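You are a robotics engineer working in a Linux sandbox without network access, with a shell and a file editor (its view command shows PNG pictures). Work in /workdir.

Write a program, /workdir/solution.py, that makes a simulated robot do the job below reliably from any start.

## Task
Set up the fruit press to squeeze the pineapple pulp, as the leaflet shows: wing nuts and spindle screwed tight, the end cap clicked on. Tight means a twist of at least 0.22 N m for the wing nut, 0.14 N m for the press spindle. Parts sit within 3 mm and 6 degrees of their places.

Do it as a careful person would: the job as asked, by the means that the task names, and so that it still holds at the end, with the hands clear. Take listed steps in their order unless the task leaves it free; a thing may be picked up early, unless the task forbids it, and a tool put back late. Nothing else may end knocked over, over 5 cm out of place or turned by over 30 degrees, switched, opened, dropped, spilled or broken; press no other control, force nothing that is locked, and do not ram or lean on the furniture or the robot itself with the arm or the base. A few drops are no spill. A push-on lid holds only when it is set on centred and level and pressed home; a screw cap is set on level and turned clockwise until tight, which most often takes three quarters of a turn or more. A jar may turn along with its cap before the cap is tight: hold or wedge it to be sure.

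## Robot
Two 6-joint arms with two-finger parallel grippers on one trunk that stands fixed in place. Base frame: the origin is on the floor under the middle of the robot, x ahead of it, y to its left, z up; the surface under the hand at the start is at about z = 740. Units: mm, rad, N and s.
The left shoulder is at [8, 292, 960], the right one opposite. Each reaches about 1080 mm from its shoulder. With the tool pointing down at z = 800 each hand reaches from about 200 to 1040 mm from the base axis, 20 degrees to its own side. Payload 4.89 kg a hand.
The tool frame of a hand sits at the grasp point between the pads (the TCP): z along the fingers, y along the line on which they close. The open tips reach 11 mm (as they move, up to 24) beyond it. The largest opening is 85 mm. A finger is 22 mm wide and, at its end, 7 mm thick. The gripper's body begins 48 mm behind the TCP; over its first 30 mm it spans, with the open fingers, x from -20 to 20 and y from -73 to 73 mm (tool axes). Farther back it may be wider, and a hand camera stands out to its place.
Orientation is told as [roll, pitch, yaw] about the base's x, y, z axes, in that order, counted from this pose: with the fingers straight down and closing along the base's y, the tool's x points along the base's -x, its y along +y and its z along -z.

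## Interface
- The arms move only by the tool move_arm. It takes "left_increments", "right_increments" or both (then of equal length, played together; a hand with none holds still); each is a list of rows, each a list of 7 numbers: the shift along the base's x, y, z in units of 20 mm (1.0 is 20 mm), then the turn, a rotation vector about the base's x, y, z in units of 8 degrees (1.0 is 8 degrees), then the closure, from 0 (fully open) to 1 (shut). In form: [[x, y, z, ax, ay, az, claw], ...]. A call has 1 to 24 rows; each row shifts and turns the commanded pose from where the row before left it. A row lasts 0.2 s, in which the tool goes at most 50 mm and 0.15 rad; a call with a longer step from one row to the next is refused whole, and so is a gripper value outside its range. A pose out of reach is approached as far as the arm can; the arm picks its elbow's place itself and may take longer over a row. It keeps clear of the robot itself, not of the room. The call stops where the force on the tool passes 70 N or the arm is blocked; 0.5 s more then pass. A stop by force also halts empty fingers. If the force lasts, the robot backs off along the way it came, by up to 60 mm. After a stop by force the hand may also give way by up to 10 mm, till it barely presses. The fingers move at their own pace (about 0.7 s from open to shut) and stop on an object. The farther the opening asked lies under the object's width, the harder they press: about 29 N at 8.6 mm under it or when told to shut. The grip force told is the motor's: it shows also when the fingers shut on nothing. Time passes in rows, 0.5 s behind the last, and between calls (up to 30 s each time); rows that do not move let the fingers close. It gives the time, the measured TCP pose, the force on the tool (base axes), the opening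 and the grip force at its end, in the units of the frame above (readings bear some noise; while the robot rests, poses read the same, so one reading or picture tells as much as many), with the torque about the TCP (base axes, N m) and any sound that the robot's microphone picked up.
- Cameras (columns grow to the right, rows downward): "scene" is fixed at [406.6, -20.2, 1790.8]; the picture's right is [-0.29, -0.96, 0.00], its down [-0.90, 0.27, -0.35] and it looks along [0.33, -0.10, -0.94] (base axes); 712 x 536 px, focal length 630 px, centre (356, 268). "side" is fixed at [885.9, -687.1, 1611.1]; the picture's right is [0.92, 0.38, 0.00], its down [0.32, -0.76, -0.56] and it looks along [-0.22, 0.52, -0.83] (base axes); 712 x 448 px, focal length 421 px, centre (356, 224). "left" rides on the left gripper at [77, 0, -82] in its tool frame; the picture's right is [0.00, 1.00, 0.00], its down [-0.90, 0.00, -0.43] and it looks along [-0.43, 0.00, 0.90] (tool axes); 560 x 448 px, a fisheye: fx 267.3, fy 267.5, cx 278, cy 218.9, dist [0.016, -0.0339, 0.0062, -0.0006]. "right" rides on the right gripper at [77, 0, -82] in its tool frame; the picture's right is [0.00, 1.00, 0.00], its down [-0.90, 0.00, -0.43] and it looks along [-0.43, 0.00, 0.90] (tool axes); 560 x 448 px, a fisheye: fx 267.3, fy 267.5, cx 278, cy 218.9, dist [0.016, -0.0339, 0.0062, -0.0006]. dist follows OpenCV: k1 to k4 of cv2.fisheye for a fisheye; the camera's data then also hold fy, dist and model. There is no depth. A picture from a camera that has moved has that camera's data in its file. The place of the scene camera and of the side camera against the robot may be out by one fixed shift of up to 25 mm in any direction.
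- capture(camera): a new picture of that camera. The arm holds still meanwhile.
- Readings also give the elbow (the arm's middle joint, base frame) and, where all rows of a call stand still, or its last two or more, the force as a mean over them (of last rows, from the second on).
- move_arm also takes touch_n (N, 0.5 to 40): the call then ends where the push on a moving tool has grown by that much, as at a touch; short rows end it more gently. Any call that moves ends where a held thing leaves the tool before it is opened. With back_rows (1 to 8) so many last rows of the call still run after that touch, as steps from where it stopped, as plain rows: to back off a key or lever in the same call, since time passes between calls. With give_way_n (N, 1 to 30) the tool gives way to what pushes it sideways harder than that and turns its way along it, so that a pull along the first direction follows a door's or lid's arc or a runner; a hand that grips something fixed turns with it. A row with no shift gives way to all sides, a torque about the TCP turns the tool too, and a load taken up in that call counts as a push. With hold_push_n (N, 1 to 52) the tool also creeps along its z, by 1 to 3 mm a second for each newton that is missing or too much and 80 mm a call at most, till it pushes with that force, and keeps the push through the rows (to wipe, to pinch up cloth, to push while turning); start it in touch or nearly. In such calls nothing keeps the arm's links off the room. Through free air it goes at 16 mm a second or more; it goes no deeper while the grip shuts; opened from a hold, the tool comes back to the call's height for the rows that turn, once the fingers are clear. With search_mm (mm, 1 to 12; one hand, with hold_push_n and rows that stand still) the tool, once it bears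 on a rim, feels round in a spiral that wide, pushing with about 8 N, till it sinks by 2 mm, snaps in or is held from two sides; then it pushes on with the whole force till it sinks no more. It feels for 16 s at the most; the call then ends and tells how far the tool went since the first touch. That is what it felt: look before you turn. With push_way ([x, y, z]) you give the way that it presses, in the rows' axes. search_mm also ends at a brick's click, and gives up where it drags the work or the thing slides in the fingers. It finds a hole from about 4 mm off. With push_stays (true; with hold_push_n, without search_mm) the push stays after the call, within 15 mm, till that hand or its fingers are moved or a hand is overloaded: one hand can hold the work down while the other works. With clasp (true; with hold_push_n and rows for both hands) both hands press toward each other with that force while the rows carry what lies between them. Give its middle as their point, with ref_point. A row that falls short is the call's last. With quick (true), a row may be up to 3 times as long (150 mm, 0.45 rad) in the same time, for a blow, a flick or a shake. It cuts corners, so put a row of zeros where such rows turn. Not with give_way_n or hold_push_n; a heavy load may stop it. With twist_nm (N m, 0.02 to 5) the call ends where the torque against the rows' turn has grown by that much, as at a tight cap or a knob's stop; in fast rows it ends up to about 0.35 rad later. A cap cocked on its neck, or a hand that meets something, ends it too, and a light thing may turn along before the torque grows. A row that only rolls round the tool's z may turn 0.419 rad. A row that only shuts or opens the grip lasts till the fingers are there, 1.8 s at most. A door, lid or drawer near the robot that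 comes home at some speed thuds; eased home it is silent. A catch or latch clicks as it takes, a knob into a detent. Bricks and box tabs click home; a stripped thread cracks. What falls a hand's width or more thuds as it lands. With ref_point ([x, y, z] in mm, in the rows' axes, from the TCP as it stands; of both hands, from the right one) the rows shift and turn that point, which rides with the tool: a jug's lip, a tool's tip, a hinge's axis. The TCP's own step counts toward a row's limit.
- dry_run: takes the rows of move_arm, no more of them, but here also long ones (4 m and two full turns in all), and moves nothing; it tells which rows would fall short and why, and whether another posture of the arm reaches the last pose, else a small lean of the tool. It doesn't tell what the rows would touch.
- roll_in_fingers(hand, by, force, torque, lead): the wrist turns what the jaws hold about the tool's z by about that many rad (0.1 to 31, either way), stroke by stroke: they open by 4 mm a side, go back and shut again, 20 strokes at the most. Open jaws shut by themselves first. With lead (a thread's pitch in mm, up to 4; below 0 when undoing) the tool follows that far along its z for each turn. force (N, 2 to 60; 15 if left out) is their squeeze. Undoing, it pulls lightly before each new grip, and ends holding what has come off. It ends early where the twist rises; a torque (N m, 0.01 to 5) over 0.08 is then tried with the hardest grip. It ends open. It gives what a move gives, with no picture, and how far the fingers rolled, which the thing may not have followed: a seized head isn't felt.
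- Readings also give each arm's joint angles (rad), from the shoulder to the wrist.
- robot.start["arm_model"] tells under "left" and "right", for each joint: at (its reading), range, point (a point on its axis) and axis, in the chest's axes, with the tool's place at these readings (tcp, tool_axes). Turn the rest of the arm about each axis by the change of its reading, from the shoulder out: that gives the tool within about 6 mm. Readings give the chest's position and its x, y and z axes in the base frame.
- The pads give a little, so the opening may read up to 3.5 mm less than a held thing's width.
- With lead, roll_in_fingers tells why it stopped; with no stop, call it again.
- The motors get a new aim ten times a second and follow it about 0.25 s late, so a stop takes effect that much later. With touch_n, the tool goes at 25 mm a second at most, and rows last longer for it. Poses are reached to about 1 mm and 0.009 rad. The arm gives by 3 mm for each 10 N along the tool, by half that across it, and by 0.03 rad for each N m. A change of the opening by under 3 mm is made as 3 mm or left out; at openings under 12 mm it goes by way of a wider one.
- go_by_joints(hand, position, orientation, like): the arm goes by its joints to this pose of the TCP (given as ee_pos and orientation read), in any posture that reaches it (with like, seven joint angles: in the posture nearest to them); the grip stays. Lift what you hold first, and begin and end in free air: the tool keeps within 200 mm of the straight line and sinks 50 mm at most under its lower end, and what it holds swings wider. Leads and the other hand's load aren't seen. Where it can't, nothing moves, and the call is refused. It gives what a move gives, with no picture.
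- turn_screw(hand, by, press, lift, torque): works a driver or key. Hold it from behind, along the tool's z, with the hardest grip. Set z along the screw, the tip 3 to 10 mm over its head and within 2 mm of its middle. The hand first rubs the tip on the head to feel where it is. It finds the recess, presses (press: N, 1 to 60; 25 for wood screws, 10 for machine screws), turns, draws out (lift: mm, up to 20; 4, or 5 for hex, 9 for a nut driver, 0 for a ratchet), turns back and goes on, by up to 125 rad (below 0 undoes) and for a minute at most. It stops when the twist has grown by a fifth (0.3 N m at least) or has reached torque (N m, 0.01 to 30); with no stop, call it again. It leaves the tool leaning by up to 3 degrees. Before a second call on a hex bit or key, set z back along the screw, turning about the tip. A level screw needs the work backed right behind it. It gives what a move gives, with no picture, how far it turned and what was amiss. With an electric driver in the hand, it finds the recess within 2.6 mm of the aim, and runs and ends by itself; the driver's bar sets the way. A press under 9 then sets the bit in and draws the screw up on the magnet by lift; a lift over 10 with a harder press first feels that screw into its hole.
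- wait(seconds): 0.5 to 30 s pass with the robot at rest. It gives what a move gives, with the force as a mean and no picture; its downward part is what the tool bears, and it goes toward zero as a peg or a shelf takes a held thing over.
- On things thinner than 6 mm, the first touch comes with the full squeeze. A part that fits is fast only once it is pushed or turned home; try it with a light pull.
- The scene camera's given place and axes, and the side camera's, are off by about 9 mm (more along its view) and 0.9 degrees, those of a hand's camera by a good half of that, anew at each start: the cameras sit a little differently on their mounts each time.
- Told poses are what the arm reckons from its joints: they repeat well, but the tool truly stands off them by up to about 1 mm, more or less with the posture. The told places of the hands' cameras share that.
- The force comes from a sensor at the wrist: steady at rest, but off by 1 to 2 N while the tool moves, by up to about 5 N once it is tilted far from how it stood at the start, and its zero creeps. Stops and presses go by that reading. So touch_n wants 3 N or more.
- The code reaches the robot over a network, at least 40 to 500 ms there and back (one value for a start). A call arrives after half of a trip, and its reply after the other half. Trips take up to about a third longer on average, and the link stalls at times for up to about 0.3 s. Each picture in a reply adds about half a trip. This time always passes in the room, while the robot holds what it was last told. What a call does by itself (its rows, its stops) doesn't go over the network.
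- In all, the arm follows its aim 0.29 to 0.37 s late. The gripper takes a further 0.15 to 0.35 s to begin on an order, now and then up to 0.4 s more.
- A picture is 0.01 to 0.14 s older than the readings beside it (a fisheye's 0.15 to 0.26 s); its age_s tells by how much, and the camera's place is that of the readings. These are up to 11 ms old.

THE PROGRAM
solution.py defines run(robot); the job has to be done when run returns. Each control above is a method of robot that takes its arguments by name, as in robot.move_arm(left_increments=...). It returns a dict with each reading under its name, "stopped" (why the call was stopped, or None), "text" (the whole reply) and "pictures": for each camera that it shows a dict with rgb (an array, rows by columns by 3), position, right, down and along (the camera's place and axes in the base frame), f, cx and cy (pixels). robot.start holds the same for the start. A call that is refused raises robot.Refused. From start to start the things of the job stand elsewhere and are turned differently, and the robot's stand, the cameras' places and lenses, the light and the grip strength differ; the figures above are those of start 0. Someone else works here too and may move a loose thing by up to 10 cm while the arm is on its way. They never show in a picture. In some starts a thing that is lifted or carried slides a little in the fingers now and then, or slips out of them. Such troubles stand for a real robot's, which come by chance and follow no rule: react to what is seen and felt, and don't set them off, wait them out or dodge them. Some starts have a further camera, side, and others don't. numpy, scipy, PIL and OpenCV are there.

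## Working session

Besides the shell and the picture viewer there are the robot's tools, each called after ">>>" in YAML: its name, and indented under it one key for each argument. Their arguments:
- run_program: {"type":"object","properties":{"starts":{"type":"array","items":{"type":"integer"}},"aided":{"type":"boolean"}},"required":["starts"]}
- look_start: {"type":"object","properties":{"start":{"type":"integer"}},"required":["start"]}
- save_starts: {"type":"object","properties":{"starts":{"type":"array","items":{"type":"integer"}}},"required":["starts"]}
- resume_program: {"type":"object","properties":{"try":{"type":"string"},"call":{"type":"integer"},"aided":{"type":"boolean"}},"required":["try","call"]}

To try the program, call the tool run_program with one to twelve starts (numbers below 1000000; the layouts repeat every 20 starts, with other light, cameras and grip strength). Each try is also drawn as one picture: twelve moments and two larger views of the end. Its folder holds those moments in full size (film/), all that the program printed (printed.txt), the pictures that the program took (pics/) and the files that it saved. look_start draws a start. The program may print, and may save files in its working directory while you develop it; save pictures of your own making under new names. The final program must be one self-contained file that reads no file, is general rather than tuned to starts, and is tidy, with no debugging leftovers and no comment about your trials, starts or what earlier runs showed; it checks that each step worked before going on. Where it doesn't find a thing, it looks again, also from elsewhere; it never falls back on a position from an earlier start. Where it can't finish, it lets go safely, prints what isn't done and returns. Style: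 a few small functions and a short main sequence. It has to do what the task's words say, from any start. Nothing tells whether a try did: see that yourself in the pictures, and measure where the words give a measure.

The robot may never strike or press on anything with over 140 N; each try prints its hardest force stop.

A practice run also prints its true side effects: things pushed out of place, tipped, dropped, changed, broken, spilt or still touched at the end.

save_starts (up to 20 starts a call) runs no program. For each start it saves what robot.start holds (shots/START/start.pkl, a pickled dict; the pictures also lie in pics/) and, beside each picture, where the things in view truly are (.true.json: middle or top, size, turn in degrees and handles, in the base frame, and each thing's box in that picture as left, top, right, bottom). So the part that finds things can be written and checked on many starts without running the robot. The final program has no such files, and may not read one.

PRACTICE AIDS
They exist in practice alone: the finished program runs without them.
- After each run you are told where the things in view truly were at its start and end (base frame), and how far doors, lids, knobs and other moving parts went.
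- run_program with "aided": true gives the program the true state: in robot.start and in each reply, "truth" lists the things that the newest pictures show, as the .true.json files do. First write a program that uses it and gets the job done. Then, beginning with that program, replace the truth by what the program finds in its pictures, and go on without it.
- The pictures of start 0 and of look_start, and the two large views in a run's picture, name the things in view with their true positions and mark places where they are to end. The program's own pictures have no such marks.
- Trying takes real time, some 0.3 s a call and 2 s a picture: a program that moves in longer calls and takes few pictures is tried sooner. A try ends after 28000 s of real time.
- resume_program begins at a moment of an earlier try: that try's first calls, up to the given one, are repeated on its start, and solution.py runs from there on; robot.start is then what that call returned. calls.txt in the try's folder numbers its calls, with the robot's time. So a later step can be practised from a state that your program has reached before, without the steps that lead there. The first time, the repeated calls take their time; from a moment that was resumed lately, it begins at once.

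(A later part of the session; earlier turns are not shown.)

```bash
cd /workdir && ls && cat build.sh && wc -l src/*.py solution.py && cat dev/x_nut.py
```

```text
build.sh
dev
log.txt
pics
runs
shots
solution.py
src
start0
#!/bin/sh
cd /workdir; cat src/[a-z]_*.py "$@" > solution.py
    84 src/a_head.py
   196 src/b_parts.py
   257 src/c_vision.py
   153 src/d_hand.py
   101 src/e_plan.py
   182 src/f_bench.py
   297 src/g_steps.py
  1401 solution.py
  2671 total


# ================= development: lay nuts on their side on purpose, then recover them (practice only)
_SPOILER=replace(NUT,grip=Grip(42,54,13,5,1.5,ACROSS[:2]))
def _seat(s,step): return compose(s.first(FRAME,True).q,step.seat)
Bench.seat=_seat
def _spoil(bench,thing,rng,roll):
    hand=bench.hands[1];blocks=bench.blocks(thing);balls=hand_balls(54);board=bench.first(BOARD,False);best=(1e9,)
    for _ in range(600):
        xy=thing.home[:2]+rng.normal(0,1,2)*(22,10);lean=rng.choice([48,54,60]);g=grasp(_SPOILER.grip,(0,0,rng.choice([90,-90])),rng.choice([1,-1])*lean)
        o=outside(obstacles([(BOARD,board.q)]),*xy)[0]
        if -14<o<14: continue
        q=compose(pose(*xy,0,roll*rng.choice([1,-1]),0,rng.uniform(0,360)),-NUT.middle);q[2]+=(748 if o<0 else 740)-NUT.lowest(q)+3
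        P=moved(NUT.edges,q)
        if outside(blocks[blocks[:,8]>749],P[:,:1],P[:,1:2]).min()<3 or tilt(compose(q,g))>63: continue
        a,b=hand.unwound(compose(thing.q,g)),hand.unwound(compose(q,g))
        cost=awkwardness(hand,a,45,balls,beside(blocks,thing.q))+awkwardness(hand,b,45,balls,blocks[blocks[:,8]>749])
        if cost<best[0]: best=cost,g,a,b
        if cost<70: break
    if best[0]>120: log('NOSPOT',best[0]);return False
    _,g,a,b=best;thing.kind=_SPOILER;hand.asked=54
    try:
        bench.travel(hand,hand.raised(a,a[2]+58));pick(bench,hand,thing,g)
        bench.travel(hand,hand.raised(b,b[2]+30));hand.move(b,step=4,touch_n=4);hand.release();hand.back_off(60)
    finally: let_go(bench);thing.kind=NUT;thing.lost=True
    return True
def _drops(robot):
    bench=Bench(robot);bench.survey();rng=np.random.default_rng(int(bench.things[0].q[0]*10));step=STEPS[8];hand=bench.hands[1]
    nuts=[t for t in bench.things if t.kind is NUT]
    for thing,roll in zip(nuts+nuts,(118,88,92,118)):
        out=None
        if thing.lost: continue
        try:
            if not _spoil(bench,thing,rng,roll): continue
        except Trouble as why: log('TROUBLE',why)
        bench.look(hand);was=_true(NUT,thing.q);log('SPOILED wing nut',was);whys=[]
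        for n in range(3):
            try:
                if thing.lost: recover(bench,step,thing)
                h,on_part,yaw=hover(bench,step,thing,bench.seat(step));pinpoint(bench,h,thing);out='ok'+_true(NUT,thing.q)[-6:];break
            except Trouble as why:
                whys.append(str(why)[:60]);log('WHY',why,_true(NUT,thing.q));let_go(bench)
                if not isinstance(why,Setback): break
        let_go(bench);log('RESULT',was[-7:],out,whys);builtins.print('RESULT',was[-7:],out,whys)
    for hand in bench.hands: bench.park(hand)
def run(robot):
    try: _drops(_Robot(robot))
    except Exception: log(traceback.format_exc());builtins.print(traceback.format_exc()[-600:])
```

```bash
cd /workdir; ls runs 2>/dev/null | tail -5; ls -d */ 
```

```text
023_start107
023_start108
023_start109
023_start110
023_start111
dev/
pics/
runs/
shots/
src/
start0/
```

```bash
cd /workdir && cat src/a_head.py src/b_parts.py
```

```text
"""Sets up the fruit press in the order of its leaflet.

A pose is [x, y, z, roll, pitch, yaw] in mm and degrees, in the base frame. A part's own frame
stands at the middle of its foot. A hand's own frame stands at the TCP, with z up the wrist, y along
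the closing line and x pointing away from the hand camera.
"""
from contextlib import suppress
from dataclasses import dataclass, field, replace
from functools import cache, cached_property
from itertools import product
from operator import itemgetter

import cv2
import numpy as np
from scipy.optimize import least_squares
from scipy.spatial.transform import Rotation

TABLE = 740.0
DOWN = [0, 0, -1]
CAMERA, WRIST = (-77, 0, 82), (0, 0, 242)       # in the hand's frame


class Trouble(Exception):
    """The job cannot go on."""


class Setback(Trouble):
    """A try at a step has failed, and can be made again."""


# ---------------------------------------------------------------- poses

def pose(x=0.0, y=0.0, z=0.0, roll=0.0, pitch=0.0, yaw=0.0):
    return np.array([x, y, z, roll, pitch, yaw], float)


def axes(q):
    return Rotation.from_euler("xyz", q[..., 3:], degrees=True).as_matrix()


def angles(matrix):
    return Rotation.from_matrix(matrix).as_euler("xyz", degrees=True)


def carried(q, points):
    """Points given in the frame q, in the base frame."""
    return np.asarray(points, float) @ axes(q).T + q[:3]


def compose(a, b):
    return np.concatenate([carried(a, b[..., :3]), angles(axes(a) @ axes(b))], -1)


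def inverse(q):
    return np.r_[-q[:3] @ axes(q), angles(axes(q).T)]


def wrap(angle, period=360.0):
    return (angle + period / 2) % period - period / 2


def tilt(q):
    return np.degrees(np.arccos(np.clip(axes(q)[2, 2], -1, 1)))


def leans(q):
    return tilt(q) > 5


def fallen(q):
    return tilt(q) > 65


def between(a, b, step=40.0, turn=8.0):
    """Poses from a to b on a straight line, at most step mm and turn degrees apart."""
    rows = np.ceil(max(np.linalg.norm((b - a)[:3]) / step, np.linalg.norm((b - a)[3:]) / turn, 1))
    return list(np.linspace(a, b, int(rows) + 1))


def apart(a, b):
    """Level distance between two poses."""
    return np.hypot(*(a[:2] - b[:2]))


# ---------------------------------------------------------------- the parts

# An edge is hidden from the directions whose product with its facing is below -1.
# A ring's facing is given outwards and upwards.
NEAR, FAR, ABOVE, BELOW = (99, 0), (-99, 0), (0, 99), (0, -99)
ASIDE, RIM, FOOT = (0, -1.2), (1.05, 0.95), (1.05, -1.05)


def ring(radius, z, facing=(0, 0), x=0.0, y=0.0, thick=0.0, arc=(0, 360)):
    """Edge samples: place, direction, radius of the rounding, and facing."""
    count = int(np.clip(radius * 3, 16, 90) * (arc[1] - arc[0]) / 360)
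    a = np.radians(arc[0] + (np.arange(count) + 0.5) / count * (arc[1] - arc[0]))
    cos, sin, one, (out, up) = np.cos(a), np.sin(a), np.ones(count), facing
    return np.c_[x + radius * cos, y + radius * sin, z * one, -sin, cos, 0 * one, thick * one, out * cos, out * sin, up * one]


def line(a, b, thick=0.0, facing=(0, 0, 0)):
    a, way = np.array(a, float), np.subtract(b, a)
    count = int(np.clip(np.linalg.norm(way) / 2, 3, 40))
    share = (np.arange(count)[:, None] + 0.5) / count
    return np.c_[a + way * share, np.tile([*way / np.linalg.norm(way), thick, *facing], (count, 1))]


def rod(radius, low, high, facing=(0, 0), x=0.0):
    return np.vstack([line((x, 0, low), (x, 0, high), side * radius, (0, *facing)) for side in (-1, 1)])


def path(z, *corners):
    return np.vstack([line((*a, z), (*b, z)) for a, b in zip(corners, corners[1:])])


def oblong(a, b, z):
    return path(z, (-a, -b), (a, -b), (a, b), (-a, b), (-a, -b))


def moved(edges, q):
    """The edges at the pose q, or at each of many poses."""
    turn = np.swapaxes(axes(q), -1, -2)
    place = edges[:, :3] @ turn + q[..., None, :3]
    return np.concatenate([place, edges[:, 3:6] @ turn, place[..., :1] * 0 + edges[:, 6:7], edges[:, 7:] @ turn], -1)


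ALL_ROUND = tuple((0, 0, yaw) for yaw in range(0, 360, 15))
ALONG = ((0, 0, 0), (0, 0, 180))
ACROSS = tuple((0, 0, yaw) for yaw in (90, -90, 80, -80, 100, -100))


@dataclass
class Grip:
    """Where the fingers take a part, in its own frame."""
    width: float                # of the part between the pads
    gap: float                  # opening on the way to it
    height: float               # at which the pads' middle line meets it
    depth: float                # how far the fingertips reach beyond that
    floor: float                # lowest that the corner of a leaning fingertip may go
    spots: tuple = ALL_ROUND    # x, y and yaw of the hand
    squeeze: float = 12.0       # opening asked, under the width
    play: tuple = (9, 0, 9, 0, 0, 0)                # how far it may shift and turn between the pads
    leans: tuple = (0, 8, 15, 22, 28, 38, 48, 57)   # of the hand against the part; past 30 only if the part is not upright


@dataclass(eq=False)
class Part:
    name: str
    outline: list               # edges that are seen from above
    blocks: list                # x, y, half length, half width, corner radius, top
    period: float = 0           # turn after which it looks the same; 0 if it is round
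    grip: Grip = None
    holds: list = field(default_factory=list)       # parts that lie ready on it, with their poses
    floors: tuple = ()          # heights at which a small thing can come to rest on it
    rests: tuple = (73, 85, 97)     # how far it may lean when it has fallen over

    @cached_property
    def size(self):
        return np.linalg.norm(self.edges[:, :2], axis=1).max()

    @cached_property
    def edges(self):
        return np.vstack(self.outline + [moved(part.edges, q) for part, q in self.holds])

    @cached_property
    def middle(self):
        return pose(z=max(block[5] for block in self.blocks) / 2)

    @cached_property
    def span(self):
        return max(self.size, self.middle[2])

    @cached_property
    def flat(self):
        """Too flat to lie on its side."""
        return self.middle[2] < 0.45 * self.size

    def lowest(self, q):
        """Height of its lowest point at the pose q, or at each of many poses."""
        edges = moved(self.edges[::3], q)
        return np.minimum(q[..., 2], (edges[..., 2] - abs(edges[..., 6]) * np.hypot(edges[..., 3], edges[..., 4])).min(-1))


def on_wall(radius, turns):
    return tuple((radius * np.sin(np.radians(t)), -radius * np.cos(np.radians(t)), t + flip)
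                 for t in turns for flip in (0, 180))


FRAME = Part("frame",
             [oblong(109.3, 69.2, 69), path(3, (-36.3, -90), (-36.3, -137.3), (36.3, -137.3), (36.3, -90)), ring(27, 9, y=-104),
              *[rod(radius, low, high, x=x) for x in (-90, 90) for radius, low, high in ((7.2, 80, 195), (4, 206, 232))],
              *[ring(radius, z, x=x) for x in (-90, 90) for radius, z in ((3, 236), (7.5, 200), (11.2, 70.3))],
              *[ring(3.2, 76, x=x, y=y) for x in (-49.5, 49.5) for y in (-49.5, 49.5)]],
             [(0, 0, 111, 70, 0, 69), (90, 0, 0, 0, 8, 240), (-90, 0, 0, 0, 8, 240)], 360, floors=(6, 70))
GLASS = Part("glass",
             [ring(27, 50, RIM), ring(24, 50, ABOVE), ring(20.5, 5.3, ABOVE), ring(23.2, 0, FOOT),
              *[rod(23.2 + 0.076 * (z + 6), z, z + 12, ASIDE) for z in (1, 13, 25, 37)]],
             [(0, 0, 0, 0, 27, 50)], 0, Grip(54, 78, 42, 18, 12))
PAN = Part("pan",
           [*[ring(*level, arc=(-78, 258)) for level in ((65, 26), (62, 26), (64.8, 0.4, NEAR), (62, 4, FAR))],
            *[line((x, -68, 17.5), (x, -95, 17.5)) for x in (-13.4, -10.7, 10.7, 13.4)], line((-9, -97, 4), (9, -97, 4)),
            *[moved(oblong(5, 1.8, 12), compose(pose(yaw=yaw), pose(y=46.2))) for yaw in range(0, 360, 60)]],
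           [(0, 0, 0, 0, 65, 26), (0, -80, 12, 17, 0, 18)], 360,
           Grip(3, 15, 18, 8, 6, on_wall(63.5, (180, 158, -158, 28, -28)), play=(9, 0, 9, 4, 5, 7)), floors=(4,))
PULP = Part("pulp", [ring(23.7, 30.4, FAR, thick=4), ring(24.1, 7.4, NEAR, thick=4), rod(28.7, 8, 28, ASIDE)],
            [(0, 0, 0, 0, 29, 36)], 0, Grip(58, 76, 20, 11, 4, squeeze=4))
SLEEVE = Part("sleeve", [ring(40, 70, RIM), ring(36.9, 70, ABOVE), rod(40.3, 5, 65), ring(40, 0.3, FOOT)],
              [(0, 0, 0, 0, 40, 70)], 0, Grip(80, 85, 59, 13, 30))
PISTON = Part("piston", [ring(35.3, 7.5, RIM), ring(12.5, 45.3, RIM), rod(13, 12, 42), ring(35.3, 0.3, FOOT), ring(12.6, 8.2, NEAR)],
              [(0, 0, 0, 0, 36, 8), (0, 0, 0, 0, 13, 46)], 0, Grip(26, 44, 37, 11, 12), floors=(8,))
BAR = Part("crossbar", [oblong(107.8, 15.7, 17.6), ring(14, 24), ring(6.5, 24), ring(4.8, 17.6, x=-90), ring(4.8, 17.6, x=90)],
           [(0, 0, 108, 16, 0, 18), (0, 0, 0, 0, 14, 24)], 180,
           Grip(32, 48, 10, 7.5, 1.5, ALONG, play=(9, 0, 9, 0, 6, 0)), floors=(18,))
WASHER = Part("washer", [ring(12, 4.2), ring(4.3, 4.2), ring(12.1, 0, NEAR)],
              [(0, 0, 0, 0, 12, 4)], 0, Grip(24, 38, 2, 3.5, -6, ACROSS))
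NUT = Part("wing nut",
           [ring(9.1, 11, RIM), ring(4.1, 11, ABOVE), ring(9, 0.2, FOOT), ring(4.1, 0, BELOW), rod(8.9, 2, 10, (0, -2)),
            *[line((x * a, y, za), (x * b, y, zb), facing=(0, y * (99 if za < 12 else 1.3), 0))
              for a, za, b, zb in ((10, 13, 15, 20), (15.5, 20.5, 19.5, 20.5), (20, 20, 21, 14), (12, 2.5, 20.8, 12.5))
              for x in (-1, 1) for y in (-1.7, 1.7)]],
           [(0, 0, 17, 0, 4, 21), (0, 0, 0, 0, 9, 11)], 180, Grip(18, 34, 7, 4.5, 1.5, ALONG), rests=(90, 125))
FALLEN_NUT = replace(NUT, grip=Grip(42, 54, 7.5, 3, -99, ACROSS[:2], leans=(78, 88)))        # taken by its wing tips
SPINDLE = Part("spindle",
               [rod(4.5, 40, 62, ASIDE), ring(14.5, 66, FOOT), rod(15, 66, 84), ring(14.7, 84.2, RIM), rod(5.9, 88, 100),
                ring(5.5, 101.5, NEAR), rod(3.9, 103, 110), ring(3, 112, RIM)],
               [(0, 0, 0, 0, 6, 112), (0, 0, 0, 0, 15, 85)], 0, Grip(30, 48, 76, 10, 64))
WHEEL = Part("wheel", [ring(41.2, 6.6, thick=5.2), ring(41.2, 6.6, thick=-5.2), ring(13, 16.4), ring(6.3, 16.4)],
             [(0, 0, 0, 0, 47, 16)], 0, Grip(26, 40, 13, 4, 9, play=(9, 0, 9, 0, 6, 0)))
CAP = Part("cap", [ring(6, 19, RIM), rod(10.3, 1, 12), ring(10.3, 14.7, FAR), ring(10.3, 0, FOOT)],
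           [(0, 0, 0, 0, 11, 19)], 0, Grip(21, 36, 11, 7, 2))

SAUCER = Part("saucer", [ring(55, 15)], [(0, 0, 0, 0, 55, 16)], 0, holds=[(PULP, pose(z=5))], floors=(5,))
BLOCK = Part("block", [oblong(30, 30, 45)], [(0, 0, 30, 30, 0, 45)], 90, holds=[(SPINDLE, pose(z=5))], floors=(5, 45))
BOARD = Part("board", [oblong(125, 35, 8)], [(0, 0, 125, 35, 0, 8), (-100, 0, 6, 30, 0, 16), (-50, 0, 6, 30, 0, 16)], 360,
             holds=[(WASHER, pose(-100, 0, 16)), (WASHER, pose(-50, 0, 16)), (NUT, pose(5, 0, 8, yaw=90)),
                    (NUT, pose(55, 0, 8, yaw=90)), (CAP, pose(102, 0, 8))], floors=(8, 16))


def obstacles(things, margin=0):
    """Upright blocks (x, y, cos, sin, half length, half width, radius, foot, top) of (part, pose) pairs."""
    return np.array([(*carried(q, (x, y, 0))[:2], *axes(q)[:2, 0], a, b, r + margin, q[2], q[2] + top)
                     for part, q in things for x, y, a, b, r, top in part.blocks]).reshape(-1, 9)


def outside(blocks, x, y):
    """Level distance of the places x, y from each block; below 0 within its outline."""
    bx, by, cos, sin, a, b, r = blocks.T[:7]
    along, across = abs((x - bx) * cos + (y - by) * sin) - a, abs((y - by) * cos - (x - bx) * sin) - b
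    return np.hypot(np.maximum(along, 0), np.maximum(across, 0)) + np.minimum(np.maximum(along, across), 0) - r


@dataclass
class Step:
    part: Part
    support: Part               # None where the part is put back
    seat: np.ndarray            # the part's pose in the support's frame
    lead: float                 # how far the part slides down before it sits
    short: float = 3.0          # if it stops this far over its seat or less, it has not caught on a rim
    thread: float = 0.0         # the last stretch of the lead, which it is screwed down
    pitch: float = 0.0
    torque: float = 0.0

    @property
    def any_yaw(self):
        return self.part.period == 0 or self.thread > 0


STEPS = [Step(GLASS, FRAME, pose(0, -104, 6), 4, short=2),
         Step(PAN, FRAME, pose(z=70), 8),
         Step(PULP, FRAME, pose(z=74), 8, short=7),
         Step(SLEEVE, FRAME, pose(z=74), 38),
         Step(PISTON, SLEEVE, pose(z=36), 34, short=7),
         Step(BAR, FRAME, pose(z=200), 36),
         *[Step(WASHER, FRAME, pose(x, 0, 218), 18, short=9) for x in (-90, 90)],
         *[Step(NUT, FRAME, pose(x, 0, 222), 14, thread=9, pitch=1.25, torque=0.36) for x in (-90, 90)],
         Step(SPINDLE, BAR, pose(z=-42), 66, thread=10, pitch=1.75, torque=0.25),
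         Step(WHEEL, SPINDLE, pose(z=84.5), 28),
         Step(CAP, SPINDLE, pose(z=101), 11)]
```

```bash
cd /workdir && cat src/d_hand.py src/e_plan.py
```

```text
# ---------------------------------------------------------------- arms

class Hand:
    def __init__(self, robot, name):
        self.robot, self.name = robot, name
        self.side = 1 if name == "left" else -1
        self.shoulder = np.array([60.0, 420.0 * self.side, 960.0])
        self.reply = robot.start
        self.asked = 85.0
        self.heard = ""                 # sounds since it last took hold of something
        self.mount = pose()             # how the camera sits off its told place
        self.load = self.hold = None    # the thing in the fingers, and its pose in the hand's frame

    def read(self, what):
        return np.array(self.reply[f"{self.name}_{what}"], float)

    @property
    def pose(self):
        return self.unwound(np.r_[self.read("ee_pos"), np.degrees(self.read("orientation"))])

    def heading(self, point):
        """Direction of the arm's plane when its wrist is over the point."""
        x, y = point[:2] - self.shoulder[:2]
        return np.degrees(np.arctan2(y, x) + self.side * np.arcsin(134 / max(np.hypot(x, y), 135)))

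    def across(self, q):
        """Normal of the arm's plane, for a hand at q."""
        turn = np.radians(self.heading(carried(q, WRIST)))
        return np.array([-np.sin(turn), np.cos(turn), 0])

    def roll(self, q):
        """Angle of the last joint, for a hand at q."""
        return np.degrees(np.arctan2(*(self.across(q) @ axes(q))[:2]))

    def unwound(self, q):
        """The same pose, with the yaw inside the range of the last joint."""
        near = self.heading(q) + self.roll(q)
        return np.r_[q[:5], near + wrap(q[5] - near)]

    def joints(self, q):
        """Middle of the wrist and the forearm's end, for a hand at q."""
        wrist, across = carried(q, WRIST), self.across(q)
        out = np.cross(across, axes(q)[:, 2])
        return wrist, wrist - 100 * out / np.linalg.norm(out) + 134 * self.side * across

    def slack(self, q):
        """Reach that is left over at q."""
        return 816 - np.linalg.norm(self.joints(q)[1] - self.shoulder)

    def raised(self, q, z):
        """q at the height z, drawn towards the shoulder as far as the reach demands."""
        q = np.r_[q[:2], z, q[3:]]
        inward = (self.shoulder[:2] - q[:2]) / apart(self.shoulder, q)
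        for _ in range(3):
            q[:2] += inward * max(0, 8 - self.slack(q))
        return q

    def play(self, poses, rest=0, **options):
        """Runs the rows that lead along the poses. Tells why it stopped, if it did."""
        claw = float(np.clip(1 - self.asked / 85, 0, 1))
        rows = []
        for a, b in zip(poses, poses[1:]):
            turn = Rotation.from_matrix(axes(b) @ axes(a).T).as_rotvec(degrees=True)
            rows.append([*((b - a)[:3] / 20).tolist(), *(turn / 8).tolist(), claw])
        rows += [[0.0] * 6 + [claw]] * rest
        for i in range(0, len(rows), 24):
            self.reply = self.robot.move_arm(**{f"{self.name}_increments": rows[i:i + 24]}, **options)
            self.heard += " ".join(line for line in self.reply["text"].splitlines() if "heard" in line)
            if self.load and "left the tool" in (self.reply["stopped"] or ""):
                self.lose_load()
            if self.reply["stopped"]:
                break
        return self.reply["stopped"]

    def move(self, *goals, step=40.0, turn=8.0, rest=1, **options):
        """Goes through the goals on straight lines, by at most step mm and turn degrees a row."""
        poses = [self.pose]
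        for goal in goals:
            poses += between(poses[-1], goal, step, turn)[1:]
        return self.play(poses, rest, **options)

    def go(self, *goals, **options):
        """A move through free air, which has to arrive."""
        stopped = self.move(*goals, **options)
        miss = self.pose - goals[-1]
        if stopped or np.linalg.norm(miss[:3]) > 4 or np.abs(wrap(miss[3:])).max() > 3:
            raise Setback(f"the {self.name} hand did not arrive ({stopped or 'out of reach'})")

    def grip(self, opening):
        self.asked = opening
        self.play([], rest=1)
        return self.read("opening")

    def look(self):
        picture = self.robot.capture(camera=self.name)["pictures"][self.name]
        return View(picture, self, self.pose, self.read("opening"))

    def take(self, thing, hold):
        self.load, self.hold, self.heard = thing, hold, ""

    def unload(self):
        """Notes where the load is left."""
        thing, self.load, q = self.load, None, compose(self.pose, self.hold)
        thing.q = pose(*q[:3], yaw=q[5])
        return thing

    def lose_load(self):
        thing = self.unload()
        thing.lost = True
        raise Setback(f"the {thing.part.name} has slipped out of the fingers")

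    def check_load(self):
        if self.read("opening") < self.asked + 1.2:
            self.lose_load()

    def release(self):
        width = self.load.part.grip.width
        self.unload()
        self.grip(min(85, width + 10))

    def back_off(self, rise):
        self.move(*self.way_up(self.pose, self.pose[2] + rise)[1:], step=15, rest=2)

    def way_up(self, q, height):
        """Poses from q up to the height. Well over q, a hand that leans far is brought more upright."""
        eased = np.r_[q[:3], q[3:5] * 30 / max(tilt(q), 30), q[5]]
        levels = np.linspace(q[2], max(height, q[2]), 5)
        return [q] + [self.raised(q if z < q[2] + 65 else eased, z) for z in levels[1:] if z > q[2] + 1]

    def travel(self, goal, height):
        """To the goal, by way of the height unless it lies nearly straight above or below."""
        up, down = self.way_up(self.pose, height), self.way_up(goal, height)[::-1]
        over = [self.raised(q, q[2]) for q in between(up[-1], down[0])[1:-1]]
        near = apart(self.pose, goal) < 15 and abs(self.pose[3:] - goal[3:]).max() < 10
        self.go(*([goal] if near else up[1:] + over + down), rest=2)

    def clears(self, q, blocks):
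        """Whether the hand at q and its load pass over the blocks."""
        part, foot = self.load.part, compose(q, self.hold)
        under = blocks[outside(blocks, *foot[:2]) < part.size + 25]
        return (part.lowest(foot) > under[:, 8].max(initial=TABLE) + 20
                and gaps(self, q, hand_balls(part.grip.width), blocks).min() > 12)

    def carry(self, goal, blocks, height):
        """To the goal, lifting the load no sooner and no higher than the blocks on its way demand."""
        way, z, route = between(self.pose, goal), self.pose[2], []
        for a, b in zip(way, way[1:]):
            while z < height and not (self.clears(self.raised(a, z), blocks) and self.clears(self.raised(b, z), blocks)):
                z += 10
            route.append(self.raised(a, z))
        self.go(*route, *self.way_up(goal, z)[::-1], rest=2)


# ---------------------------------------------------------------- choosing a grasp

def hand_balls(opening):
    """Balls (x, y, z, radius) that cover the gripper and its camera."""
    y, z = opening / 2, -fingertip(opening)
    finger = [(4, y + 6, z + 7, 7), (-4, y + 6, z + 7, 7), (0, y + 6, z + 24, 11),
              (0, y + 20, z + 55, 15), (0, 54, 72, 18), (0, 15, 70, 22)]
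    mirrored = [(bx, -by, bz, r) for bx, by, bz, r in finger]
    return np.array(finger + mirrored + [(40, 0, 98, 24), (0, 0, 128, 44), (-81, 0, 96, 23)])


def beside(blocks, q):
    """The blocks that stand beside a part at q, and neither under it nor on its axis."""
    return blocks[(blocks[:, 8] > q[2] + 3) & (np.hypot(*(blocks[:, :2] - q[:2]).T) > 6)]


def gaps(hand, q, balls, blocks):
    """Free distance from each ball of the hand and the arm's end to the nearest block, or to the table."""
    wrist, forearm = hand.joints(q)
    back = (hand.shoulder - forearm) / np.linalg.norm(hand.shoulder - forearm)
    arm = [wrist, (wrist + forearm) / 2, forearm, forearm + 100 * back, forearm + 200 * back]
    x, y, z = np.vstack([carried(q, balls[:, :3]), arm]).T[:, :, None]
    radii = np.r_[balls[:, 3], [55] * len(arm)]
    to_blocks = np.hypot(np.maximum(outside(blocks, x, y), 0), np.maximum(z - blocks[:, 8], 0)).min(1, initial=999)
    to_table = np.where(radii > 12, z[:, 0] - TABLE, 999)       # the fingertips may come right down to it
    return np.minimum(to_blocks, to_table) - radii


def awkwardness(hand, q, rise, balls, blocks):
    """Cost of coming straight down to q from rise above it."""
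    roll, slack = abs(hand.roll(q)), hand.slack(q + pose(z=rise))
    cost = roll / 90 + 1000 * (roll > 160) + max(0, 22 - slack, slack - 570) ** 2 / 10
    cost += max(0, tilt(q) - 30) ** 2 / 40 + max(0, hand.joints(q)[0][0] - q[0] - 120) / 5
    if cost < 1000:
        for via in hand.way_up(q, 1040)[:4]:
            cost += (np.maximum(0, 14 - gaps(hand, via, balls, blocks)) ** 2).sum() / 40
    return cost


def grasp(grip, spot, lean):
    """The hand's pose in the part's frame."""
    sin, cos = np.sin(np.radians(lean)), np.cos(np.radians(lean))
    beyond = min(grip.depth, (grip.height - grip.floor - 11 * abs(sin)) / cos)
    return compose(pose(spot[0], spot[1], grip.height, 0, -lean, spot[2]), pose(z=fingertip(grip.width) - beyond))


def stroke(step, q):
    """How far one stroke from q turns a screwed part. A leaning hand keeps its reach only over a short one."""
    return 90 if leans(q) else step.part.period or 300


def swung(q, centre, angle):
    """The pose q, turned about the upright line through centre."""
    return np.r_[carried(pose(*centre[:3], yaw=angle), q[:3] - centre[:3]), q[3:5], q[5] + angle]


def overreach(part, start, on_part):
    """How far the hand has to stay back, so that its fingertips stay over the level on which the part lies."""
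    q, y = compose(start, on_part), part.grip.gap / 2 + 7
    tips = carried(q, corners((-11, 11), (-y, y), (-fingertip(part.grip.width),)))
    return max(0, part.lowest(start) - tips[:, 2].min()) / max(axes(q)[2, 2], 0.3)


def pick_options(hand, lean, step, start, blocks):
    """Yields the cost and the hand's pose on the part for each way to pick it up."""
    part, stray = step.part, step.support is None
    for spot in ALL_ROUND if stray and part.period == 0 else part.grip.spots:
        on_part = grasp(part.grip, spot, lean)
        back = overreach(part, start, on_part) if stray else 0
        on_part = compose(on_part, pose(z=back))
        q = hand.unwound(compose(start, on_part))
        yield back ** 2 + awkwardness(hand, q, 45, hand_balls(part.grip.gap), beside(blocks, start)), on_part


def seat_options(hand, on_part, step, seat, blocks):
    """Yields the cost and the part's final yaw for each way to seat it."""
    balls, blocks = hand_balls(step.part.grip.gap), beside(blocks, seat)
    for yaw in seat[5] + np.arange(0, 360, 15 if step.any_yaw else step.part.period):
        q = hand.unwound(compose(np.r_[seat[:5], yaw], on_part))
        costs = [awkwardness(hand, q, step.lead + 8, balls, blocks)]
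        if step.thread:
            costs += [awkwardness(hand, swung(q, seat, -stroke(step, q) * share), 12, balls, blocks) for share in (0.5, 1)]
        yield max(costs), yaw


def choose_grasp(hands, step, start, seat, blocks):
    """The hand, its pose on the part and the part's final yaw. It leans only to gain reach or room."""
    best = (np.inf,)
    for size in (size for size in step.part.grip.leans if size < 30 or leans(start)):
        toll = 4 + size / 4 if size else 0
        for hand, lean in product(hands, {size, -size}) if toll < best[0] else ():
            picks = sorted(pick_options(hand, lean, step, start, blocks), key=itemgetter(0))
            for cost, on_part in picks[:1 if step.any_yaw else None]:
                more, yaw = min(seat_options(hand, on_part, step, seat, blocks))
                crossing = 2 * (hand.side * start[1] < 0)
                best = min(best, (cost + more + toll + crossing, hand, on_part, yaw), key=itemgetter(0))
    if best[0] > (300 if step.support else 100):
        raise Trouble(f"the {step.part.name} cannot be reached as it lies")
    return best[1:]
```

```bash
cd /workdir && cat src/f_bench.py
```

```text
# ---------------------------------------------------------------- what lies where

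WORKTOP = pose(690, -50, TABLE), (350, 620)         # middle and half size of what the hands reach


@dataclass(eq=False)
class Thing:
    kind: Part
    q: np.ndarray
    fitted: bool = False
    lost: bool = False          # it is somewhere near q

    def __post_init__(self):
        self.home = self.q

    @property
    def part(self):
        return FALLEN_NUT if self.kind is NUT and fallen(self.q) else self.kind


class Bench:
    """The two hands, and the things as they were last seen."""

    def __init__(self, robot):
        self.robot = robot
        self.hands = [Hand(robot, "left"), Hand(robot, "right")]
        self.things = []

    def first(self, part, fitted):
        return next(thing for thing in self.things if thing.kind is part and thing.fitted == fitted)

    def seat(self, step):
        seat = compose(self.first(step.support, True).q, step.seat)
        if step.support is SLEEVE:      # which leaves some play, and may itself stand a little off
            seat[:2] = (seat[:2] + self.first(FRAME, True).q[:2]) / 2
        return seat

    def blocks(self, but=None, margin=0):
        """What stands in the way, with a margin round the things that are loose."""
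        return np.vstack([obstacles([])] + [obstacles([(thing.part, thing.q)], margin * (not thing.fitted))
                                            for thing in self.things if thing is not but])

    def headroom(self, hand):
        """Height at which the hand and its load pass over everything."""
        top = max([TABLE + 240] + [thing.q[2] + block[5] for thing in self.things for block in thing.part.blocks
                                   if thing is not hand.load])
        return max(TABLE + 300, top + 12 + (28 if hand.load is None else max(28, -hand.hold[2])))

    def travel(self, hand, goal):
        """Takes the hand to the goal, with the other one out of the way."""
        for other in self.hands:
            if other is not hand:
                self.park(other)
        if hand.load:
            hand.carry(goal, self.blocks(hand.load, margin=100), self.headroom(hand))
        else:
            hand.travel(goal, self.headroom(hand))

    def park(self, hand):
        spot = pose(430, 480 * hand.side, TABLE + 340)
        if apart(hand.pose, spot) > 10:
            hand.travel(spot, self.headroom(hand))

    def look(self, hand):
        view = hand.look()
        view.blocks = self.blocks(hand.load)
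        return view

    def look_from(self, hand, q):
        self.travel(hand, hand.raised(q, self.headroom(hand)))
        return self.look(hand)

    def look_around(self, hand, place, height=None):
        """Views of a place from three sides: from on high, or from as near to the height as there is room."""
        views, blocks, top = [], self.blocks(margin=10), self.headroom(hand)
        for turn in hand.heading(place) + np.array([-120, 0, 120]):
            q, z = compose(pose(*place[:2], yaw=turn), pose(x=0 if height else 25)), height or top
            while z < top and gaps(hand, hand.raised(q, z), hand_balls(hand.asked), blocks).min() < 12:
                z += 10
            self.travel(hand, hand.raised(q, top))
            if z < top and hand.move(hand.raised(q, z), step=5, rest=2, touch_n=5):
                hand.back_off(15)
            views.append(self.look(hand))
        return views

    def scan(self, hand, yaw=0):
        """Views of the hand's half of the table."""
        return [self.look_from(hand, pose(x, y * hand.side, yaw=yaw * hand.side))
                for x, y in ((540, 400), (790, 400), (790, 120), (540, 120))]

    def find_frame(self, hand):
        """Finds the frame and calibrates the hand's camera on it. Gives its pose and all views taken."""
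        for yaw in (0, -70, 70):
            views = self.scan(hand, yaw)
            _, rough = search(views, FRAME, pose(700, 0, TABLE), (300, 330), 4, spins(range(0, 360, 3)))[0]
            close = self.look_around(hand, rough)
            frame = calibrate(hand, close + [view for view in views if apart(view.q, rough) < 330], rough)
            if locate(close, FRAME, frame, 3, 1, least=0.5) is not None:
                return frame, views + close
        raise Trouble("the frame is not to be seen")

    def survey(self):
        (_, views), (frame, more) = (self.find_frame(hand) for hand in self.hands)
        self.things = [Thing(FRAME, frame, True)]
        missing, views = [GLASS, PAN, SAUCER, SLEEVE, PISTON, BAR, BOARD, BLOCK, WHEEL], views + more
        for yaw in (-70, 70, None):
            for part in list(missing):
                q = locate(views, part, *WORKTOP, least=0.47)
                if q is not None:
                    missing.remove(part)
                    self.things += [Thing(part, q)] + [Thing(held, compose(q, at)) for held, at in part.holds]
            if not missing or yaw is None:
                break
            views = [view for hand in self.hands for view in self.scan(hand, yaw)]
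        if missing:
            raise Trouble("not to be seen: " + ", ".join(part.name for part in missing))

    def floors(self, thing, seat, near, spread):
        """Heights at which the thing can have come to rest within spread of near, its seat among them."""
        levels = [(seat, 10, 0)] + [(other.q, other.part.size, z) for other in self.things for z in other.part.floors
                                    if other is not thing]
        return sorted({TABLE} | {round(q[2] + z) for q, size, z in levels if apart(q, near) < size + np.max(spread)})

    def candidates(self, views, thing, seat, near, spread):
        """How the thing may stand or lie within spread of near: merit, pose and share for each way, best first."""
        part, others = thing.kind, [other for other in self.things if other is not thing]
        for view, other in product(views, others):
            view.discount(moved(np.vstack(other.part.outline), other.q))
        floors = self.floors(thing, seat, near, spread)
        seen = [(merit - 0.08 * (not fallen(q)), q, share)      # a lean has to fit clearly better than standing upright
                for merit, q, share in sightings_askew(views, part, near, spread, floors)]
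        for z in floors:
            seen += sightings(views, part, pose(*near[:2], z, yaw=thing.home[5]), spread)
        taken = [other.q for other in others if other.kind is part or other.part.grip and not other.fitted]

        def possible(q):
            return (all(apart(q, other) > 10 for other in taken) and not (fallen(q) and part.flat)
                    and any(abs(part.lowest(q) - z) < 9 for z in self.floors(thing, seat, q, part.span)))

        return sorted((sighting for sighting in seen if possible(sighting[1])), key=itemgetter(0), reverse=True)

    def inspect(self, views, thing, seat, near, spread):
        """Looks closely at the places where the views may show the thing. Gives its pose, or None."""
        best, places = (0, None, 0), []
        for _, q, _ in self.candidates(views, thing, seat, near, spread):
            place = compose(q, thing.part.middle)
            if best[0] < 0.85 and len(places) < 4 and all(apart(place, other) > 20 for other in places):
                places.append(place)
                close = self.look_around(self.hands[int(place[1] < 0)], place, place[2] + thing.part.span + 55)
                close += [view for view in views if apart(view.q, place) < 250]
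                best = max([best] + self.candidates(close, thing, seat, place, 22), key=itemgetter(0))
        return best[1] if best[0] > 0.7 and best[2] > 0.5 else None

    def seek(self, thing, seat):
        """Looks for a lost thing round about where it was, and then all over the table."""
        q = self.inspect(self.look_around(self.hands[int(thing.q[1] < 0)], thing.q), thing, seat, thing.q, 140)
        if q is None:
            q = self.inspect([view for hand in self.hands for view in self.scan(hand, -70)], thing, seat, *WORKTOP)
        if q is None:
            raise Trouble(f"the {thing.part.name} is not to be seen")
        thing.q, thing.lost = q, False

    def remeasure(self, views, support):
        """Updates the frame, what is fitted to it, and the support. Tells whether the frame was seen."""
        frame = self.first(FRAME, True)
        q = locate(views, FRAME, frame.q, 8, 3)
        if q is None:
            q = locate(views, FRAME, frame.q, 130, 40)
        if q is None:
            return False
        shift = compose(q, inverse(frame.q))
        for thing in self.things:
            if thing.fitted:
                thing.q = compose(shift, thing.q)
        if support is not FRAME:
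            thing = self.first(support, True)
            q, share = refine(views, support.edges, thing.q, (1, 1, 0, 0, 0, 0.5 * (support.period > 0)), (2, 1.5))
            if share > 0.5 and apart(q, thing.q) < 2:
                thing.q = q
        return True
```

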